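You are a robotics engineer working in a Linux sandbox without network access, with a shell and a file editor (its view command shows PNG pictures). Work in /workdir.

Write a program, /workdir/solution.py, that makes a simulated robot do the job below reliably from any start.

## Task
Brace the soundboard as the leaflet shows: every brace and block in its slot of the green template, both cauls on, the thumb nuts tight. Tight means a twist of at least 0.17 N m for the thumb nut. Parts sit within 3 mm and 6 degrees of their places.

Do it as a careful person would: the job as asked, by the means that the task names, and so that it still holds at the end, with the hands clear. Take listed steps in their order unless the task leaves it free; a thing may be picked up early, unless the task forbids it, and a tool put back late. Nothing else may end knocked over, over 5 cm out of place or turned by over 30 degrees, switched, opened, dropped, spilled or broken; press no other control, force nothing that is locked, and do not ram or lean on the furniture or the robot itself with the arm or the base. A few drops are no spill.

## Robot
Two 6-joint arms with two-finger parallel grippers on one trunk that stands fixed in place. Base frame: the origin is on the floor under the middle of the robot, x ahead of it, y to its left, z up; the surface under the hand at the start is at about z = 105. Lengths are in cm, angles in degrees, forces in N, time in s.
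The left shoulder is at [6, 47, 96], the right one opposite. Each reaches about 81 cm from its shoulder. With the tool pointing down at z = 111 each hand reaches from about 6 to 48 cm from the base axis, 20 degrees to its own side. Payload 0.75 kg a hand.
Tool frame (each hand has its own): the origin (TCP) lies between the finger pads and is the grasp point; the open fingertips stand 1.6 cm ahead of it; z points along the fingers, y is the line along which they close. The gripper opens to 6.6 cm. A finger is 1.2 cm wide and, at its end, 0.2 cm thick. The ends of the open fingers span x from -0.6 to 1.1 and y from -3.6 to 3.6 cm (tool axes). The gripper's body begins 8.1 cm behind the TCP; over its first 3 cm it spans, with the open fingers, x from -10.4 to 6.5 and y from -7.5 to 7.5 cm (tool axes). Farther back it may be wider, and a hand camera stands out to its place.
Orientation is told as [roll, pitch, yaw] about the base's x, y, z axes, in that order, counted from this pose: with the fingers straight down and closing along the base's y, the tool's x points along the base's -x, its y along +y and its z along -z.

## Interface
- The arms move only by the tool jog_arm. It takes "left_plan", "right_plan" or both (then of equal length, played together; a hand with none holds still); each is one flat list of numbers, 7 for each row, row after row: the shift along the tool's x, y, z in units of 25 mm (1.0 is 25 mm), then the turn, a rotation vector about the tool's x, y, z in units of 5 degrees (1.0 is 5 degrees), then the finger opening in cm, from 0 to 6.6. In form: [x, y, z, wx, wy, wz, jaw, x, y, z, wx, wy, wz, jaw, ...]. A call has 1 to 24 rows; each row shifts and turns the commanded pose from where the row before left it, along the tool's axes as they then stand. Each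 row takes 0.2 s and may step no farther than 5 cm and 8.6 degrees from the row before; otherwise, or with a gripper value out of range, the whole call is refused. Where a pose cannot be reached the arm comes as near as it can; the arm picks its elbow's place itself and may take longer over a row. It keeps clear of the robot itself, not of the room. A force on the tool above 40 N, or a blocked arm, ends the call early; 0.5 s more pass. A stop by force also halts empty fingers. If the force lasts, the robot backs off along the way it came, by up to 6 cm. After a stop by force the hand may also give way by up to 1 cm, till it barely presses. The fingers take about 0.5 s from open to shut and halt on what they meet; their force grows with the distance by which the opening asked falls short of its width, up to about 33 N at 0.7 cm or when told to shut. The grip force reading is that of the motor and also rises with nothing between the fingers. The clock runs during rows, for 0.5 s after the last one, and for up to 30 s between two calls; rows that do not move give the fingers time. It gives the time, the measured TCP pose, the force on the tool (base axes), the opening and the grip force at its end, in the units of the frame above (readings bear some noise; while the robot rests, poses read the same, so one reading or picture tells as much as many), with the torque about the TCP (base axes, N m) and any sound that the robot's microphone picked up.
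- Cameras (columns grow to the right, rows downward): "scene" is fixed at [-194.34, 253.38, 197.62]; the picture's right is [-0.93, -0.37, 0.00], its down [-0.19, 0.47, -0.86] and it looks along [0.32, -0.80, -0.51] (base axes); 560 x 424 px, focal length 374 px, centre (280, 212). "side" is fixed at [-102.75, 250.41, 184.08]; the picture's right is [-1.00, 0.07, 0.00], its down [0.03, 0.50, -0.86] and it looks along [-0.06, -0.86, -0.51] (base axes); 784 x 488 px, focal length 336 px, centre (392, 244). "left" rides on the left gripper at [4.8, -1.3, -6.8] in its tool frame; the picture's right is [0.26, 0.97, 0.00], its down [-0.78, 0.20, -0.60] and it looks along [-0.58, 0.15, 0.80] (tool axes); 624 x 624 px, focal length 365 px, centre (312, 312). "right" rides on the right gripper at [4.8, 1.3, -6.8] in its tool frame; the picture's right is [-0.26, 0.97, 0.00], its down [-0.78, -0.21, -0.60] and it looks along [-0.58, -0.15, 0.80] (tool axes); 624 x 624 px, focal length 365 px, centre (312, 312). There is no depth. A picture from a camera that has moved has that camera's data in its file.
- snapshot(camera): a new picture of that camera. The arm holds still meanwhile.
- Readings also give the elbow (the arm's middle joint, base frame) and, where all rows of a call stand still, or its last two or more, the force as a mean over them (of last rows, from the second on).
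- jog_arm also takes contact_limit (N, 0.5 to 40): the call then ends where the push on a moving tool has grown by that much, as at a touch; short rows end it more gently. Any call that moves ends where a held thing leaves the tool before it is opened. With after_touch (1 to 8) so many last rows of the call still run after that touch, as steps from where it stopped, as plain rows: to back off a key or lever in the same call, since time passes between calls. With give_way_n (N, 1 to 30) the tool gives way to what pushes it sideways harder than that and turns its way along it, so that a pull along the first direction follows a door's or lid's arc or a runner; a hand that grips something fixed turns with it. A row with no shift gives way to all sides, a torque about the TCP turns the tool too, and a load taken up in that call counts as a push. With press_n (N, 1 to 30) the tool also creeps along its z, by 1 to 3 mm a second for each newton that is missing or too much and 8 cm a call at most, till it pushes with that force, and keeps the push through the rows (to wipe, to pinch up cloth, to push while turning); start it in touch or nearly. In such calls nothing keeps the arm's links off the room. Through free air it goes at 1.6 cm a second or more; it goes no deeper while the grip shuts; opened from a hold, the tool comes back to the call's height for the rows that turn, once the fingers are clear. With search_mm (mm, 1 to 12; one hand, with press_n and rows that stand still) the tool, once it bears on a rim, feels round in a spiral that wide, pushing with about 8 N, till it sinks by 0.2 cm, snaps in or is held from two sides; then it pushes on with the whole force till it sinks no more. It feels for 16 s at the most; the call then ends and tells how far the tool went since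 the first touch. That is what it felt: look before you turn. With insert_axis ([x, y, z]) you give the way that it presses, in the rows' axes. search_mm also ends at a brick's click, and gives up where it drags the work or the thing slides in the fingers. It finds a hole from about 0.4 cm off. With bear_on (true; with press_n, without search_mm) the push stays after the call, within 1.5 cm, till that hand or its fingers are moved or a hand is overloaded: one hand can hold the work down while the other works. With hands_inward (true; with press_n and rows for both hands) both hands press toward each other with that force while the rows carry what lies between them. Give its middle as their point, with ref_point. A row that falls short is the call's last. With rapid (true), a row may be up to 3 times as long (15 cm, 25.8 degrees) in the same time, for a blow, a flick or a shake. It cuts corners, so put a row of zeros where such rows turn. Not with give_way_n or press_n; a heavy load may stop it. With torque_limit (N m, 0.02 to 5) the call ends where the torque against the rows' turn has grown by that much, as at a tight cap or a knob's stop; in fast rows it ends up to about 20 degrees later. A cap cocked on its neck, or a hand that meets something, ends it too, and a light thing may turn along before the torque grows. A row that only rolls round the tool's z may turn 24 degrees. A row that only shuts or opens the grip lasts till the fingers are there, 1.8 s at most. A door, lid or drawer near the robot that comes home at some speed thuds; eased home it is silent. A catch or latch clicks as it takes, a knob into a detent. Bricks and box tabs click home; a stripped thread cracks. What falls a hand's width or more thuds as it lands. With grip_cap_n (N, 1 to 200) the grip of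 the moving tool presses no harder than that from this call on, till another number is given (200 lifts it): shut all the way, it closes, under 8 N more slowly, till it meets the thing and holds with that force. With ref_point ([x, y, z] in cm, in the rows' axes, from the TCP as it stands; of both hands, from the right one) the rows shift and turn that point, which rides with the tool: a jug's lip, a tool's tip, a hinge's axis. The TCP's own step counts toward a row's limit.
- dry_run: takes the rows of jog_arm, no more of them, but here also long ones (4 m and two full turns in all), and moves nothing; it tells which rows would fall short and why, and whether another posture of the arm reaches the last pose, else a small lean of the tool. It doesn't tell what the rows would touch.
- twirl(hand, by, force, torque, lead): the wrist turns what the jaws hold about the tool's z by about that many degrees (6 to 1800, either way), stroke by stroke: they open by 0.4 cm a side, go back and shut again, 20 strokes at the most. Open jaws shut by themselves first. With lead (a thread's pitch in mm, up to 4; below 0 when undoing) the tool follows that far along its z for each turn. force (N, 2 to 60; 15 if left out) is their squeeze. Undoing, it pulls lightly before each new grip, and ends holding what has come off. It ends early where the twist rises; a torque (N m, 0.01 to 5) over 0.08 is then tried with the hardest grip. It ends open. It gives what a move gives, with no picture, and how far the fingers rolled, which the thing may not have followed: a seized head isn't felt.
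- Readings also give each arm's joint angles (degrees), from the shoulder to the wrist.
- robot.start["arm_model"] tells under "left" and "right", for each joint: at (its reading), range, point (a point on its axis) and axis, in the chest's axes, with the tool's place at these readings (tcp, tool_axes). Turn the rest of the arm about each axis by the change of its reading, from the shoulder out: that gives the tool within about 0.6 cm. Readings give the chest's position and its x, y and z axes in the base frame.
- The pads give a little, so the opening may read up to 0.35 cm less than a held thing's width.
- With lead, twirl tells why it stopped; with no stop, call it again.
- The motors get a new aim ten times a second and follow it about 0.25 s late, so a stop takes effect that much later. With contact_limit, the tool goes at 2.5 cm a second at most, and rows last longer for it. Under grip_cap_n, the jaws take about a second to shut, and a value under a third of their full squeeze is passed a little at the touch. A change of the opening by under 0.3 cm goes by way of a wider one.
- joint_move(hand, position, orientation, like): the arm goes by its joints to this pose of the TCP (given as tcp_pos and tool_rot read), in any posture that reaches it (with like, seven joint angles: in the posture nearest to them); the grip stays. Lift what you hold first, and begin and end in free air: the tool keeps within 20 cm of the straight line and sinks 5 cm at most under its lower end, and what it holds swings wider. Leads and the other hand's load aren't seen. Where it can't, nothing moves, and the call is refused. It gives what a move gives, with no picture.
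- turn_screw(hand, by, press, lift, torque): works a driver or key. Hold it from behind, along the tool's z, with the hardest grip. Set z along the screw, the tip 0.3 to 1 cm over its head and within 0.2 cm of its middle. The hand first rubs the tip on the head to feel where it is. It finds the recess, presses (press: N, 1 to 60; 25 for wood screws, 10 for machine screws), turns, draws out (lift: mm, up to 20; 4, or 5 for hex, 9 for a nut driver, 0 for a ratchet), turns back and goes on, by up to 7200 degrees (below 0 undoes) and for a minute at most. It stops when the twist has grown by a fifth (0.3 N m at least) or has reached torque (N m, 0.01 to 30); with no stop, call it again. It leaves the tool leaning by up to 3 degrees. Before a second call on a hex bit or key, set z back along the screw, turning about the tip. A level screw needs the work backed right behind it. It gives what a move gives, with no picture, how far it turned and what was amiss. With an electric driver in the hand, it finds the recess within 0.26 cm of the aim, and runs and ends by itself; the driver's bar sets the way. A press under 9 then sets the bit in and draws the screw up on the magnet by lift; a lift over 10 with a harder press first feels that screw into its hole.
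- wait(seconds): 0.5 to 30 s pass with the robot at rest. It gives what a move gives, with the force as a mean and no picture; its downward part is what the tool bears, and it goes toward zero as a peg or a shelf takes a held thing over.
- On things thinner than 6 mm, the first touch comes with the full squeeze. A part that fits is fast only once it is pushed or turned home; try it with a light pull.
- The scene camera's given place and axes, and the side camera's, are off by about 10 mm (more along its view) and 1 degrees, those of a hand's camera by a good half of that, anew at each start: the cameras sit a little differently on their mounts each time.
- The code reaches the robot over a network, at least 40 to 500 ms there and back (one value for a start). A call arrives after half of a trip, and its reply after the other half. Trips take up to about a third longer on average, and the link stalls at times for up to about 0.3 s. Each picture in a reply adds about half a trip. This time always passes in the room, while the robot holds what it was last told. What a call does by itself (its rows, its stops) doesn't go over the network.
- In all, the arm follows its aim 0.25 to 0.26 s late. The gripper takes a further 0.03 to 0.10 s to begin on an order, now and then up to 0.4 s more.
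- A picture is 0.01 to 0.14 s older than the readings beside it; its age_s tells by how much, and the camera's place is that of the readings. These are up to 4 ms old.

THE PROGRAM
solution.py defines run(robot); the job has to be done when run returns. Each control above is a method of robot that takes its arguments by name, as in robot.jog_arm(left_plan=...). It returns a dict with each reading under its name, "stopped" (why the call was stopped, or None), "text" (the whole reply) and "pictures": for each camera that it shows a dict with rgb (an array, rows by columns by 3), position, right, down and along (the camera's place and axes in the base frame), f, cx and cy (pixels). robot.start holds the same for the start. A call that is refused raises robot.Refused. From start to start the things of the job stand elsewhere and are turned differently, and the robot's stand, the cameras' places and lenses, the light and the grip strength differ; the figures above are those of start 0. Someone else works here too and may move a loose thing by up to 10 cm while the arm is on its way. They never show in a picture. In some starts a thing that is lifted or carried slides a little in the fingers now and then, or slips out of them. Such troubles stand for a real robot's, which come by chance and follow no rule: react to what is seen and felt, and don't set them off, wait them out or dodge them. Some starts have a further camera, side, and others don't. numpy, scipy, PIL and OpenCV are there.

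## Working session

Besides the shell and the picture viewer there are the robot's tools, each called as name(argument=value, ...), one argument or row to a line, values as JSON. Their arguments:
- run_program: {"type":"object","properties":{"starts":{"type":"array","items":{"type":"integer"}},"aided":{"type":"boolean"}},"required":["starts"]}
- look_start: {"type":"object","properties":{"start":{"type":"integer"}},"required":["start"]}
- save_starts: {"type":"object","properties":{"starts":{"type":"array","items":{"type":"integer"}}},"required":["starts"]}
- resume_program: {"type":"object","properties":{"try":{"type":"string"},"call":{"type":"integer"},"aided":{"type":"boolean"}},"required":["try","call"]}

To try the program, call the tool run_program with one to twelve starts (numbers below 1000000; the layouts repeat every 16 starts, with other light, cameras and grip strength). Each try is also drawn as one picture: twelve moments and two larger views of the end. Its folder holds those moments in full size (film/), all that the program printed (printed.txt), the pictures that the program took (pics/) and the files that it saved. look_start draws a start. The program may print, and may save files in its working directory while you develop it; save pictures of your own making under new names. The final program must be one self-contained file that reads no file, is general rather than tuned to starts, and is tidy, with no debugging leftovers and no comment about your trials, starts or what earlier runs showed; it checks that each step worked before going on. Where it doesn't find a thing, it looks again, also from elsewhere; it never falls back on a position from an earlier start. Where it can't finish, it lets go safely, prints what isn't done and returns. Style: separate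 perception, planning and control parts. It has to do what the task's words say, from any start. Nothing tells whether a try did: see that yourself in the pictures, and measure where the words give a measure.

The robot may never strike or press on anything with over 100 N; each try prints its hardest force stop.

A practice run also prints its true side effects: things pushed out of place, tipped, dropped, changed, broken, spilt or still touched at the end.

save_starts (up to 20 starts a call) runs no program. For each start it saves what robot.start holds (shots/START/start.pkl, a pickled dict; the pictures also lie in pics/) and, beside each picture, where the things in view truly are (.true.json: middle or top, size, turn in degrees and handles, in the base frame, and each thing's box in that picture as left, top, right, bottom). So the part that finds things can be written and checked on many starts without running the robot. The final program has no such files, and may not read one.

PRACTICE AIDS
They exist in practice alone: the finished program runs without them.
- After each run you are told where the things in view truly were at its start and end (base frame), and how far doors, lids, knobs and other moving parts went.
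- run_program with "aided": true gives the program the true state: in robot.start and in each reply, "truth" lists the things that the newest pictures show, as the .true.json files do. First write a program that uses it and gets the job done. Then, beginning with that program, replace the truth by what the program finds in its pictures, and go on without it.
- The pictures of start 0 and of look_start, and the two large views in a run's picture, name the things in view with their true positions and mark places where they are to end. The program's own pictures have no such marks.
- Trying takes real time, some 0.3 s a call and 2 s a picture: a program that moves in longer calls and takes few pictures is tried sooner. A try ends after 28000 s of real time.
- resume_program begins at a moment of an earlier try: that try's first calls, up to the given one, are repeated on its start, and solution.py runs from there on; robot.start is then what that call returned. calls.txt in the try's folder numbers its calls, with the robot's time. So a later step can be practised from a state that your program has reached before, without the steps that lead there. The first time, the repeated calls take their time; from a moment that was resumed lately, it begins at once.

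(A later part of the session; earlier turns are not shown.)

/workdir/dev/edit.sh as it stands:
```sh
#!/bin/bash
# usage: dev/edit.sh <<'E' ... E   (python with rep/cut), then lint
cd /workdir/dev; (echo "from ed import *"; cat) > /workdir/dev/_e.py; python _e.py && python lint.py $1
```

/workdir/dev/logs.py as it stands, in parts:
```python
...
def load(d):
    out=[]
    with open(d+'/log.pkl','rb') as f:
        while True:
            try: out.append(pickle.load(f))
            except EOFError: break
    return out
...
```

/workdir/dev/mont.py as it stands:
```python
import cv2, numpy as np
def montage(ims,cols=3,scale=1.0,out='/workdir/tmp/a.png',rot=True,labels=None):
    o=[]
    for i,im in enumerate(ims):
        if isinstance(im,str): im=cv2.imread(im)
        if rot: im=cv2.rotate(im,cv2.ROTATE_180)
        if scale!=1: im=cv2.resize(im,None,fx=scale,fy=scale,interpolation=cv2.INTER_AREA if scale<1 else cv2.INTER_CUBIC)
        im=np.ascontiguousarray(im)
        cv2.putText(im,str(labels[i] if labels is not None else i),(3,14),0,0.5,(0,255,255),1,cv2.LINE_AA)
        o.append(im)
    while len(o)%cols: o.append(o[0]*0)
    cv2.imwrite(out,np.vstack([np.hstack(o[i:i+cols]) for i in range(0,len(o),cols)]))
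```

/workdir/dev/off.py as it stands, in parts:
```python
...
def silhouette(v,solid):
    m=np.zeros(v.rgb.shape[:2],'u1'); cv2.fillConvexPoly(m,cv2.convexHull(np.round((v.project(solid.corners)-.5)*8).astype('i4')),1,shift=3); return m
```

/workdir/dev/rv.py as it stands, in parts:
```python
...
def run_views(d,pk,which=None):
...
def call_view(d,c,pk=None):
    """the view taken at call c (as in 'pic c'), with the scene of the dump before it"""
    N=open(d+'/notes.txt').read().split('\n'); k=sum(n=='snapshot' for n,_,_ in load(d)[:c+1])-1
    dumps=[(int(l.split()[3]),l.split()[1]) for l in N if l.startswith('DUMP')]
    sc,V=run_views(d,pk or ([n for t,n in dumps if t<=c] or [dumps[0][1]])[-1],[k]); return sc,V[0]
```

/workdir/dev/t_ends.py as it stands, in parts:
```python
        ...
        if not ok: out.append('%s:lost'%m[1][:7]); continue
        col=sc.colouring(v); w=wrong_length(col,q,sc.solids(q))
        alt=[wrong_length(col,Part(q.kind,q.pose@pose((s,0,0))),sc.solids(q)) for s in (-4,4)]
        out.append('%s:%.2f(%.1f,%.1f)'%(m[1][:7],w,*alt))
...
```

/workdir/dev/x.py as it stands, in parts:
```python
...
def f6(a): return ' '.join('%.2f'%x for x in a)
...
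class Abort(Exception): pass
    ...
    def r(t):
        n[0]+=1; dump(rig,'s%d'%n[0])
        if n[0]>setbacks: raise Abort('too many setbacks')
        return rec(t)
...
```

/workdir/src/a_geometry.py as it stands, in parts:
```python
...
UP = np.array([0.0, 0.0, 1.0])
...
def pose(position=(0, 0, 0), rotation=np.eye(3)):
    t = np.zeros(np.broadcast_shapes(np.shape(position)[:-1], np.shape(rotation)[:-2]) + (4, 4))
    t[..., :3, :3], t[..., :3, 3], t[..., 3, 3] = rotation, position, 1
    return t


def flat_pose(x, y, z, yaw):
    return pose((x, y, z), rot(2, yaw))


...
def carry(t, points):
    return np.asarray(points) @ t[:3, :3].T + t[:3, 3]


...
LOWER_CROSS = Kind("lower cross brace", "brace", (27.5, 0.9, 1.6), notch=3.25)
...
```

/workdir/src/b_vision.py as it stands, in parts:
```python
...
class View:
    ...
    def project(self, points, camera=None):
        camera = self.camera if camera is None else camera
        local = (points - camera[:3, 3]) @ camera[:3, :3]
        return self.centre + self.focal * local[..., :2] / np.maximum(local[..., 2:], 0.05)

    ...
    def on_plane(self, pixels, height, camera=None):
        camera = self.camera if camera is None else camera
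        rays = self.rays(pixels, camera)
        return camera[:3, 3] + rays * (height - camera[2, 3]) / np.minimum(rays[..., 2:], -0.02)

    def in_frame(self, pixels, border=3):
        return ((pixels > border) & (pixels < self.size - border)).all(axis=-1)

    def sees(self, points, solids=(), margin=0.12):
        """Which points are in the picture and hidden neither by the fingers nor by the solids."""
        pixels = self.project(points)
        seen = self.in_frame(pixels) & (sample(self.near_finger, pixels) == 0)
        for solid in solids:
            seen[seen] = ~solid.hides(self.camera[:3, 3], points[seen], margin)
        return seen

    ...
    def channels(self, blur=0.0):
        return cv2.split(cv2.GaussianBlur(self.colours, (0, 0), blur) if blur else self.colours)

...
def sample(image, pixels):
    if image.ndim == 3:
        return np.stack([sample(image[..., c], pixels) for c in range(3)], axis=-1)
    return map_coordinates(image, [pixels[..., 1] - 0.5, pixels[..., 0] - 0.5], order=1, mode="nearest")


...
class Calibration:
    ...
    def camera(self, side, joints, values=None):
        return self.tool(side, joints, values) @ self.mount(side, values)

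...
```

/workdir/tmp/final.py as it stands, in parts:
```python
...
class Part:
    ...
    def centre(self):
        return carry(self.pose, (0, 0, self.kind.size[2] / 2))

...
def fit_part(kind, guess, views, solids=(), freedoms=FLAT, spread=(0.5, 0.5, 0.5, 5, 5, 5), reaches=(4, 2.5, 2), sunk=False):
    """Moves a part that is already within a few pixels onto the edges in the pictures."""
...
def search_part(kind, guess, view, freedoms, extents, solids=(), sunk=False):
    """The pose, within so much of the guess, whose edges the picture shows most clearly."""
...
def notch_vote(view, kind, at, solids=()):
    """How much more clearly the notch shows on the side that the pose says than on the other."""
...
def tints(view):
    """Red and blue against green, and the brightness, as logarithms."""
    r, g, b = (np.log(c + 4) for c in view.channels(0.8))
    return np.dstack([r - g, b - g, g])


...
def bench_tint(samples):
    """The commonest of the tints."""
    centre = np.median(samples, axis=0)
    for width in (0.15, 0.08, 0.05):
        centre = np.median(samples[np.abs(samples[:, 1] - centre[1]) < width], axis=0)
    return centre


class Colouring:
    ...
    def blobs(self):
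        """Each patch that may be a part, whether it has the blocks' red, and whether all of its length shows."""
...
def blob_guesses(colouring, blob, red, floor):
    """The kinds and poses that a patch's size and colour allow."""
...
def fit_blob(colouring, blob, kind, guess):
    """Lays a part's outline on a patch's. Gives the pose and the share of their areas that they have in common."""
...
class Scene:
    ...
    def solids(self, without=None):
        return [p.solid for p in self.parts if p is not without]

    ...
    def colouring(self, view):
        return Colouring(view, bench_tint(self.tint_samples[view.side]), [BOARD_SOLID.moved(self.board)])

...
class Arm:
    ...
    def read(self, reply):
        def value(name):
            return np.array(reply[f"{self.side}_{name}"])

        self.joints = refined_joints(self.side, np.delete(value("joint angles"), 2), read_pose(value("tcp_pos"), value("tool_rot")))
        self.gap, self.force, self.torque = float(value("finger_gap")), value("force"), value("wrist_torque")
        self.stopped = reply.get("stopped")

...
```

View /workdir/tmp/a.png

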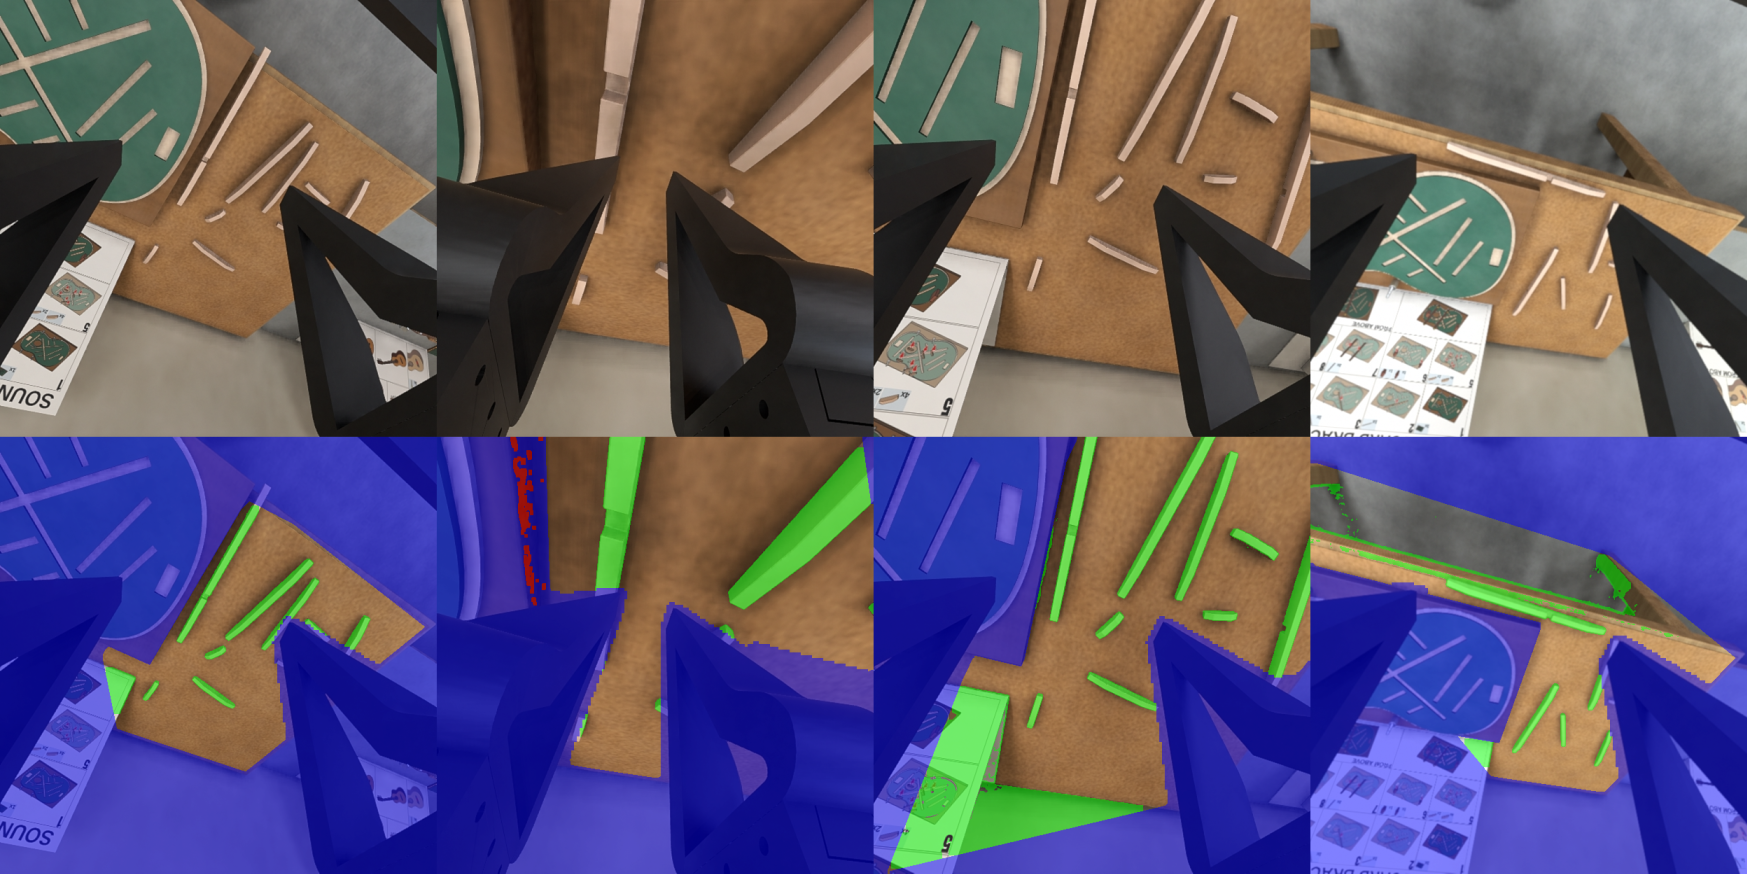

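```bash
cd /workdir/dev; sed -n 249,268p ../src/a_geometry.py | grep -n -A8 "post_init"; sed -n 80,85p ../src/b_vision.py; python - <<'E'
import sys; sys.path.insert(0,'/workdir/dev')
from rv import *
for d,c,at in (('035_start75',93,(41.2,22.0,1)),('035_start65',61,(46.2,26.95,87)),('035_start65',89,(46.2,26.95,87)),('035_start65',96,(46.2,26.95,87))):
    sc,v=call_view('../runs/'+d,c); col=sc.colouring(v); T=tints(v)-bench_tint(sc.tint_samples[v.side]); T[...,2]=col.light
    g=flat_pose(at[0],at[1],80,at[2]); g=search_part(LOWER_CROSS,g,v,FLAT,(.5,.5,2)); f=fit_part(LOWER_CROSS,g,[v]); print(d,c,f.pose[:2,3],'%.2f'%f.agreement)
    u=np.array([-16.5,-15,-14.3,-13.3,-12,-9,-5,0,5,9,12,13.3,14.3,15,16.5]); px=v.project(carry(f.pose,u[:,None]*(1,0,0)+.6*UP)); s=sample(T,px)
    ok=v.sees(carry(f.pose,u[:,None]*(1,0,0)+.6*UP))
    for k in range(3): print('  ',' '.join('%5.2f'%x if o else '    -' for x,o in zip(s[:,k],ok)))
E
```

```text
10:    def __post_init__(self):
11-        length, width, height = self.size
12-        self.profile = [(-length / 2, height), (length / 2, height)]
13-        if self.family == "brace":
14-            flat = length / 2 - min(3.5, 0.22 * length)
15-            self.profile = [(-length / 2, 0.6 * height), (-flat, height), (flat, height), (length / 2, 0.6 * height)]
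16-        section = self.profile + [(length / 2, 0), (-length / 2, 0)]
17-        self.solid = Solid([(x, y, z) for y in (-width / 2, width / 2) for x, z in section])
18-        if self.family == "nut":
def sample(image, pixels):
    if image.ndim == 3:
        return np.stack([sample(image[..., c], pixels) for c in range(3)], axis=-1)
    return map_coordinates(image, [pixels[..., 1] - 0.5, pixels[..., 0] - 0.5], order=1, mode="nearest")


035_start75 93 [40.53 21.99] 0.99
   -0.31 -0.30 -0.30 -0.18 -0.18 -0.18 -0.17 -0.17 -0.16 -0.16 -0.17 -0.15 -0.01 -0.01  0.01
    0.40  0.40  0.40  0.31  0.30  0.31  0.30  0.29  0.28  0.29  0.29  0.28  0.03  0.00 -0.03
    0.04  0.00 -0.03  0.54  0.53  0.53  0.53  0.50  0.51  0.52  0.52  0.49 -0.01  0.09  0.03
035_start65 61 [46.26 26.92] 0.96
   -0.03 -0.02 -0.01 -0.23 -0.21 -0.18 -0.17 -0.17 -0.15 -0.15 -0.16 -0.16 -0.00  0.00 -0.00
    0.04  0.04  0.03  0.32  0.31  0.31  0.31  0.30  0.29  0.30  0.31  0.30  0.03 -0.01  0.02
    0.07  0.08  0.02  0.54  0.51  0.44  0.41  0.40  0.34  0.33  0.44  0.45 -0.02 -0.00 -0.01
035_start65 89 [46.14 26.85] 0.71
   -0.10 -0.08 -0.12 -0.26 -0.24 -0.18 -0.21 -0.14 -0.15     -     -     -     -     -     -
    0.12  0.10  0.20  0.34  0.30  0.30  0.30  0.30  0.30     -     -     -     -     -     -
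    0.41  0.32  0.41  0.73  0.71  0.65  0.67  0.46  0.57     -     -     -     -     -     -
035_start65 96 [46.17 26.96] 0.93
   -0.08 -0.08 -0.08 -0.19 -0.18 -0.19 -0.16 -0.17 -0.15 -0.15 -0.15 -0.15  0.01  0.00 -0.00
    0.09  0.11  0.10  0.32  0.30  0.31  0.30  0.30  0.30  0.31  0.30  0.30  0.01 -0.01  0.01
    0.08  0.17  0.10  0.53  0.51  0.52  0.45  0.47  0.39  0.37  0.39  0.43 -0.06 -0.03 -0.02
```

```bash
cd /workdir; dev/edit.sh <<'E'
rep('c','''        self.view, self.blue, self.light = view, blue, light
''','''        self.view, self.blue, self.light = view, blue, light
        self.tints = np.dstack([red, blue, light])
''')
cut('c','def wrong_length(','def blob_guesses(','''def along_axis(colouring, at, reach, known):
    """Places along a slim part's axis, their pixels, and which of them look like those within the known reach."""
    along = np.arange(-reach, reach, 0.2)
    pixels = colouring.view.project(carry(at, along[:, None] * (1, 0, 0) + 0.6 * UP))
    shown = colouring.view.in_frame(pixels) & ~marked(colouring.covered, pixels)
    colours, core = sample(colouring.tints, pixels), shown & (np.abs(along) < known)
    if not core.any():
        return along, pixels, shown, core
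    return along, pixels, shown, shown & (np.abs(colours - np.median(colours[core], axis=0)) < (0.08, 0.1, 0.35)).all(axis=1)


def wrong_length(colouring, part):
    """Over what length the bench shows where a slim part should lie, or its colour goes on beyond its ends."""
    half = part.kind.size[0] / 2
    along, pixels, shown, alike = along_axis(colouring, part.pose, half + 3, half - 0.6)
    beyond = alike & ~marked(colouring.view.silhouette(part.solid), pixels)
    wrong = np.where(np.abs(along) < half, shown & marked(colouring.bare, pixels), beyond)
    return 0.2 * (wrong & (np.abs(np.abs(along) - half) > 0.5)).sum()


def footprint(view, blob, height):
    """The middle, length, width and direction of a patch, taken to lie at that height."""
    pixels = cv2.findNonZero(blob.astype(np.uint8))[:, 0] + 0.5
    (x, y), (a, b), yaw = cv2.minAreaRect(view.on_plane(pixels, height)[:, :2].astype(np.float32))
    return x, y, max(a, b), min(a, b), yaw + (90 if b > a else 0)


''')
cut('c','def blob_guesses(','        if 3.5 < length < 22','''def blob_guesses(colouring, blob, red):
    """The kinds and poses that a patch's size and colour allow."""
    if red:
        x, y, length, _, _ = footprint(colouring.view, blob, TABLE_Z + 3.0)
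''')
rep('c','flat_pose(x, y, floor, yaw)','flat_pose(x, y, TABLE_Z, yaw)',2)
rep('c','footprint(0.7)','footprint(colouring.view, blob, TABLE_Z + 0.7)')
cut('c','def spot_parts(',None,'''def match_blob(colouring, blob, red):
    """The part whose outline is that of a patch, if there is one."""
    tries = [(*fit_blob(colouring, blob, kind, guess), kind) for kind, guess in blob_guesses(colouring, blob, red)]
    at, overlap, kind = max(tries, key=lambda t: t[1], default=(None, 0, None))
    fit = overlap > 0.68 and fit_part(kind, at, [colouring.view])
    if fit and fit.agreement > 0.58:
        part = Part(kind, fit.pose)
        return part if not kind.slim or wrong_length(colouring, part) < 0.7 else None
    return None


def trace_blob(colouring, blob):
    """Finds a slim part by following its colour along its axis, where its patch runs over or into the bench's edge."""
    view = colouring.view
    pale = cv2.morphologyEx((blob & (colouring.blue > 0.2) & (colouring.light > 0.12)).astype(np.uint8), cv2.MORPH_OPEN, np.ones((3, 3)))
    _, labels, stats, _ = cv2.connectedComponentsWithStats(pale)
    pieces = [(labels == n, "brace") for n in 1 + np.argsort(-stats[1:, cv2.CC_STAT_AREA])[:2]] + [(blob, "caul")]
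    for piece, family in pieces:
        x, y, length, width, yaw = footprint(view, piece, TABLE_Z + 1.1)
        if length < 2.5 * width or not 0.5 < width < 4:
            continue
        at = flat_pose(x, y, TABLE_Z, yaw)
        along, _, shown, alike = along_axis(colouring, at, 32, length / 2)
        stretches = label(binary_closing(alike, np.ones(8)))[0]
        stretch = np.flatnonzero((stretches == stretches[len(along) // 2]) & (stretches > 0))
        if not len(stretch) or not shown[stretch[0] - 4:stretch[-1] + 5].all():
            continue
        for kind in KINDS:
            if kind.family == family and -0.8 < np.ptp(along[stretch]) - kind.size[0] < 1.1:
                guess = search_part(kind, at @ pose((along[stretch].mean(), 0, 0)), view, FLAT, (0.5, 0.5, 30 / length))
                fit = fit_part(kind, guess, [view])
                if fit and fit.agreement > 0.72:
                    return Part(kind, fit.pose)
    return None


def spot_parts(colouring):
    """The loose parts that a picture shows from end to end, and where on the bench it shows other patches."""
    view, parts, glimpses = colouring.view, [], []
    for blob, red, whole in colouring.blobs():
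        part = (whole and match_blob(colouring, blob, red)) or (not red and blob.sum() > 250 and trace_blob(colouring, blob))
        if part:
            part.distance = np.linalg.norm(part.pose[:3, 3] - view.camera[:3, 3])
            part.notch_votes = notch_vote(view, part.kind, part.pose) if part.kind.notch else 0.0
            parts.append(part)
        else:
            core = cv2.morphologyEx(blob.astype(np.uint8), cv2.MORPH_OPEN, np.ones((5, 5)))
            glimpses.append(view.on_plane(np.argwhere(core)[::10, ::-1], TABLE_Z + (3.0 if red else 0.7)))
    return parts, [g for g in glimpses if len(g) > 10]
''')
rep('b','''def find_steps(''','''def marked(mask, pixels):
    return sample(mask.view(np.uint8), pixels) > 0


def find_steps(''')
rep('c','(sample(colouring.hidden.view(np.uint8), found + 3 * normals) == 0)','~marked(colouring.hidden, found + 3 * normals)')
rep('a','from scipy.ndimage import map_coordinates','from scipy.ndimage import binary_closing, label, map_coordinates')
rep('a','''        self.profile = [(-length / 2, height), (length / 2, height)]
''','''        self.slim = self.family in ("brace", "caul")
        self.profile = [(-length / 2, height), (length / 2, height)]
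''')
rep('d','''kind.family in ("brace", "caul") and wrong_length(self.colouring(view), part, others) > 1.1)''','''kind.slim and wrong_length(self.colouring(view), part) > 1.1)''')
rep('b','    r, g, b = view.channels(1.0)','    r, g, b = view.channels(1.0)')
E
cd dev; cat > t_all.py <<'E'
"""spots parts in all pictures of runs before the first pick and compares with the truth"""
import sys; sys.path.insert(0,'/workdir/dev')
from rv import *
import off,collections; off.say=lambda *a:0
for a in sys.argv[1:]:
    d,n=a.split(':'); d=glob.glob('../runs/'+d)[0]; L=load(d); lo,hi=map(int,n.split('-'))
    T=[x for _,_,r in L[:1]+[e for e in L if e[0]=='snapshot'][lo:hi] for x in (r.get('truth') or [])]
    sc,V=run_views(d,'survey',range(lo,hi)); C=collections.Counter(); tb,mb=off.trace_blob,off.match_blob; t0=time.process_time()
    def tr(*x):
        p=tb(*x)
        if p: p.how='T'
        return p
    off.trace_blob=tr; bad=[]
    for v in V:
        for p in off.spot_parts(sc.colouring(v))[0]:
            if p.distance>62: continue
            t=min(T,key=lambda x:np.linalg.norm(np.array(x['centre'])-p.centre)); e=np.linalg.norm(np.array(t['centre'])-p.centre)
            ok=p.kind.name in t['name'] and e<2.0; C[getattr(p,'how','M'),ok]+=1
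            if not ok or (hasattr(p,'how') and p.kind is LOWER_CROSS): bad.append('%s %s %s %s d%.0f'%(ok,getattr(p,'how','M'),p.kind.name,f6(p.centre[:2]),p.distance))
    off.trace_blob=tb
    print(a,dict(C),'%.2fs/pic'%((time.process_time()-t0)/len(V)),bad[:8])
E
timeout 550 python t_all.py '035*65:0-40' '035*75:0-50' '035*66:0-20' '035*68:0-20'; timeout 300 python - <<'E'
import re
s=open('t_ends.py').read().replace('wrong_length(col,q,sc.solids(q))','wrong_length(col,q)').replace(',sc.solids(q)) for',') for'); open('t_ends.py','w').write(s)
E
timeout 300 python t_ends.py ../runs/035_start65 ../runs/035_start66 ../runs/035_start68
```

```text
ok
035*65:0-40 {('T', np.True_): 18, ('M', np.True_): 113, ('T', False): 2} 0.27s/pic ['True T lower cross brace 46.25 26.92 d41', 'True T lower cross brace 46.24 26.92 d43', 'False T long tone bar 79.80 35.37 d55', 'False T upper cross brace 46.29 27.94 d26', 'True T lower cross brace 46.26 26.93 d44', 'True T lower cross brace 46.18 26.90 d30', 'True T lower cross brace 46.18 26.91 d32']
035*75:0-50 {('M', np.True_): 174, ('T', np.True_): 10, ('T', False): 1} 0.24s/pic ['False T long tone bar 42.83 25.46 d60', 'True T lower cross brace 40.59 21.99 d42', 'True T lower cross brace 40.54 22.01 d42', 'True T lower cross brace 40.59 21.93 d43', 'True T lower cross brace 40.52 22.02 d43', 'True T lower cross brace 40.59 22.01 d42']
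035*66:0-20 {('M', np.True_): 60, ('T', np.True_): 2} 0.26s/pic []
035*68:0-20 {('M', np.True_): 48, ('T', np.True_): 7} 0.23s/pic []
035_start65 lower c:0.00(0.0,1.6) lower c:0.00(0.0,2.0)
035_start66 lower c:0.20(0.8,3.0) upper c:0.00(2.8,2.6) long to:0.00(4.8,2.6) short t:0.00(2.4,6.0) shoulde:0.00(3.0,0.0) finger :0.00(1.6,5.6) finger :0.00(2.0,5.8) short b:0.00(4.4,2.4) short b:0.00(2.4,0.0) short b:0.00(2.4,0.0) short b:0.20(2.6,3.4) caul:0.00(1.4,2.2) caul:0.00(2.0,1.2)
035_start68 lower c:0.00(0.0,0.0) upper c:0.00(0.0,0.0) long to:0.00(0.0,1.0) short t:0.00(0.0,2.4) shoulde:0.00(0.0,0.0) finger :0.00(3.6,2.6) finger :0.00(1.0,1.0) finger :0.00(0.6,2.2) short b:0.00(0.0,2.0) short b:0.00(3.2,5.6) short b:0.00(3.2,5.6) short b:0.00(2.6,0.0) caul:0.00(1.0,0.6) caul:0.00(1.0,1.4)
```

```bash
cd /workdir; wc -l src/*.py; ls dev; ls runs | tail -12
```

```text
   353 src/a_geometry.py
   387 src/b_vision.py
   371 src/c_parts.py
   252 src/d_scene.py
   440 src/e_planning.py
   158 src/f_control.py
   200 src/g_rig.py
   330 src/h_hands.py
   295 src/i_job.py
  2786 total
__pycache__
_e.py
ba0.pkl
ba0.py
ba0.txt
build.py
core.py
e1.py
e2.py
ed.py
edit.sh
err0.py
err1.py
explib.py
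fing0.py
geo1.py
geo2.py
kin.py
layouts.pkl
layouts.py
lint.py
logs.py
mo.pkl
mock.py
mockall.sh
mont.py
off.py
ortho.py
plt.py
rv.py
seats.py
sol_cross.py
sol_full.py
t_all.py
t_bn.py
t_bn2.py
t_board.py
t_bt.py
t_cal.py
t_dbg.py
t_ends.py
t_env.py
t_fm.py
t_goal.py
t_hand.py
t_hold.py
t_hov.py
t_hz.py
t_k.py
t_lag.py
t_log.py
t_miss.py
t_nut.py
t_pl.py
t_plan.py
t_prof.py
t_shape.py
t_smoke.py
t_sp.py
t_spot.py
t_steady.py
t_stiff.py
t_str.py
t_tilt.py
t_tip.py
t_tr.py
t_x.py
t_y.py
t_z.py
taps.sh
x.py
034_start24
034_start32
034_start42
034_start46
034_start47
034_start49
034_start51
034_start54
035_start65
035_start66
035_start68
035_start75
```

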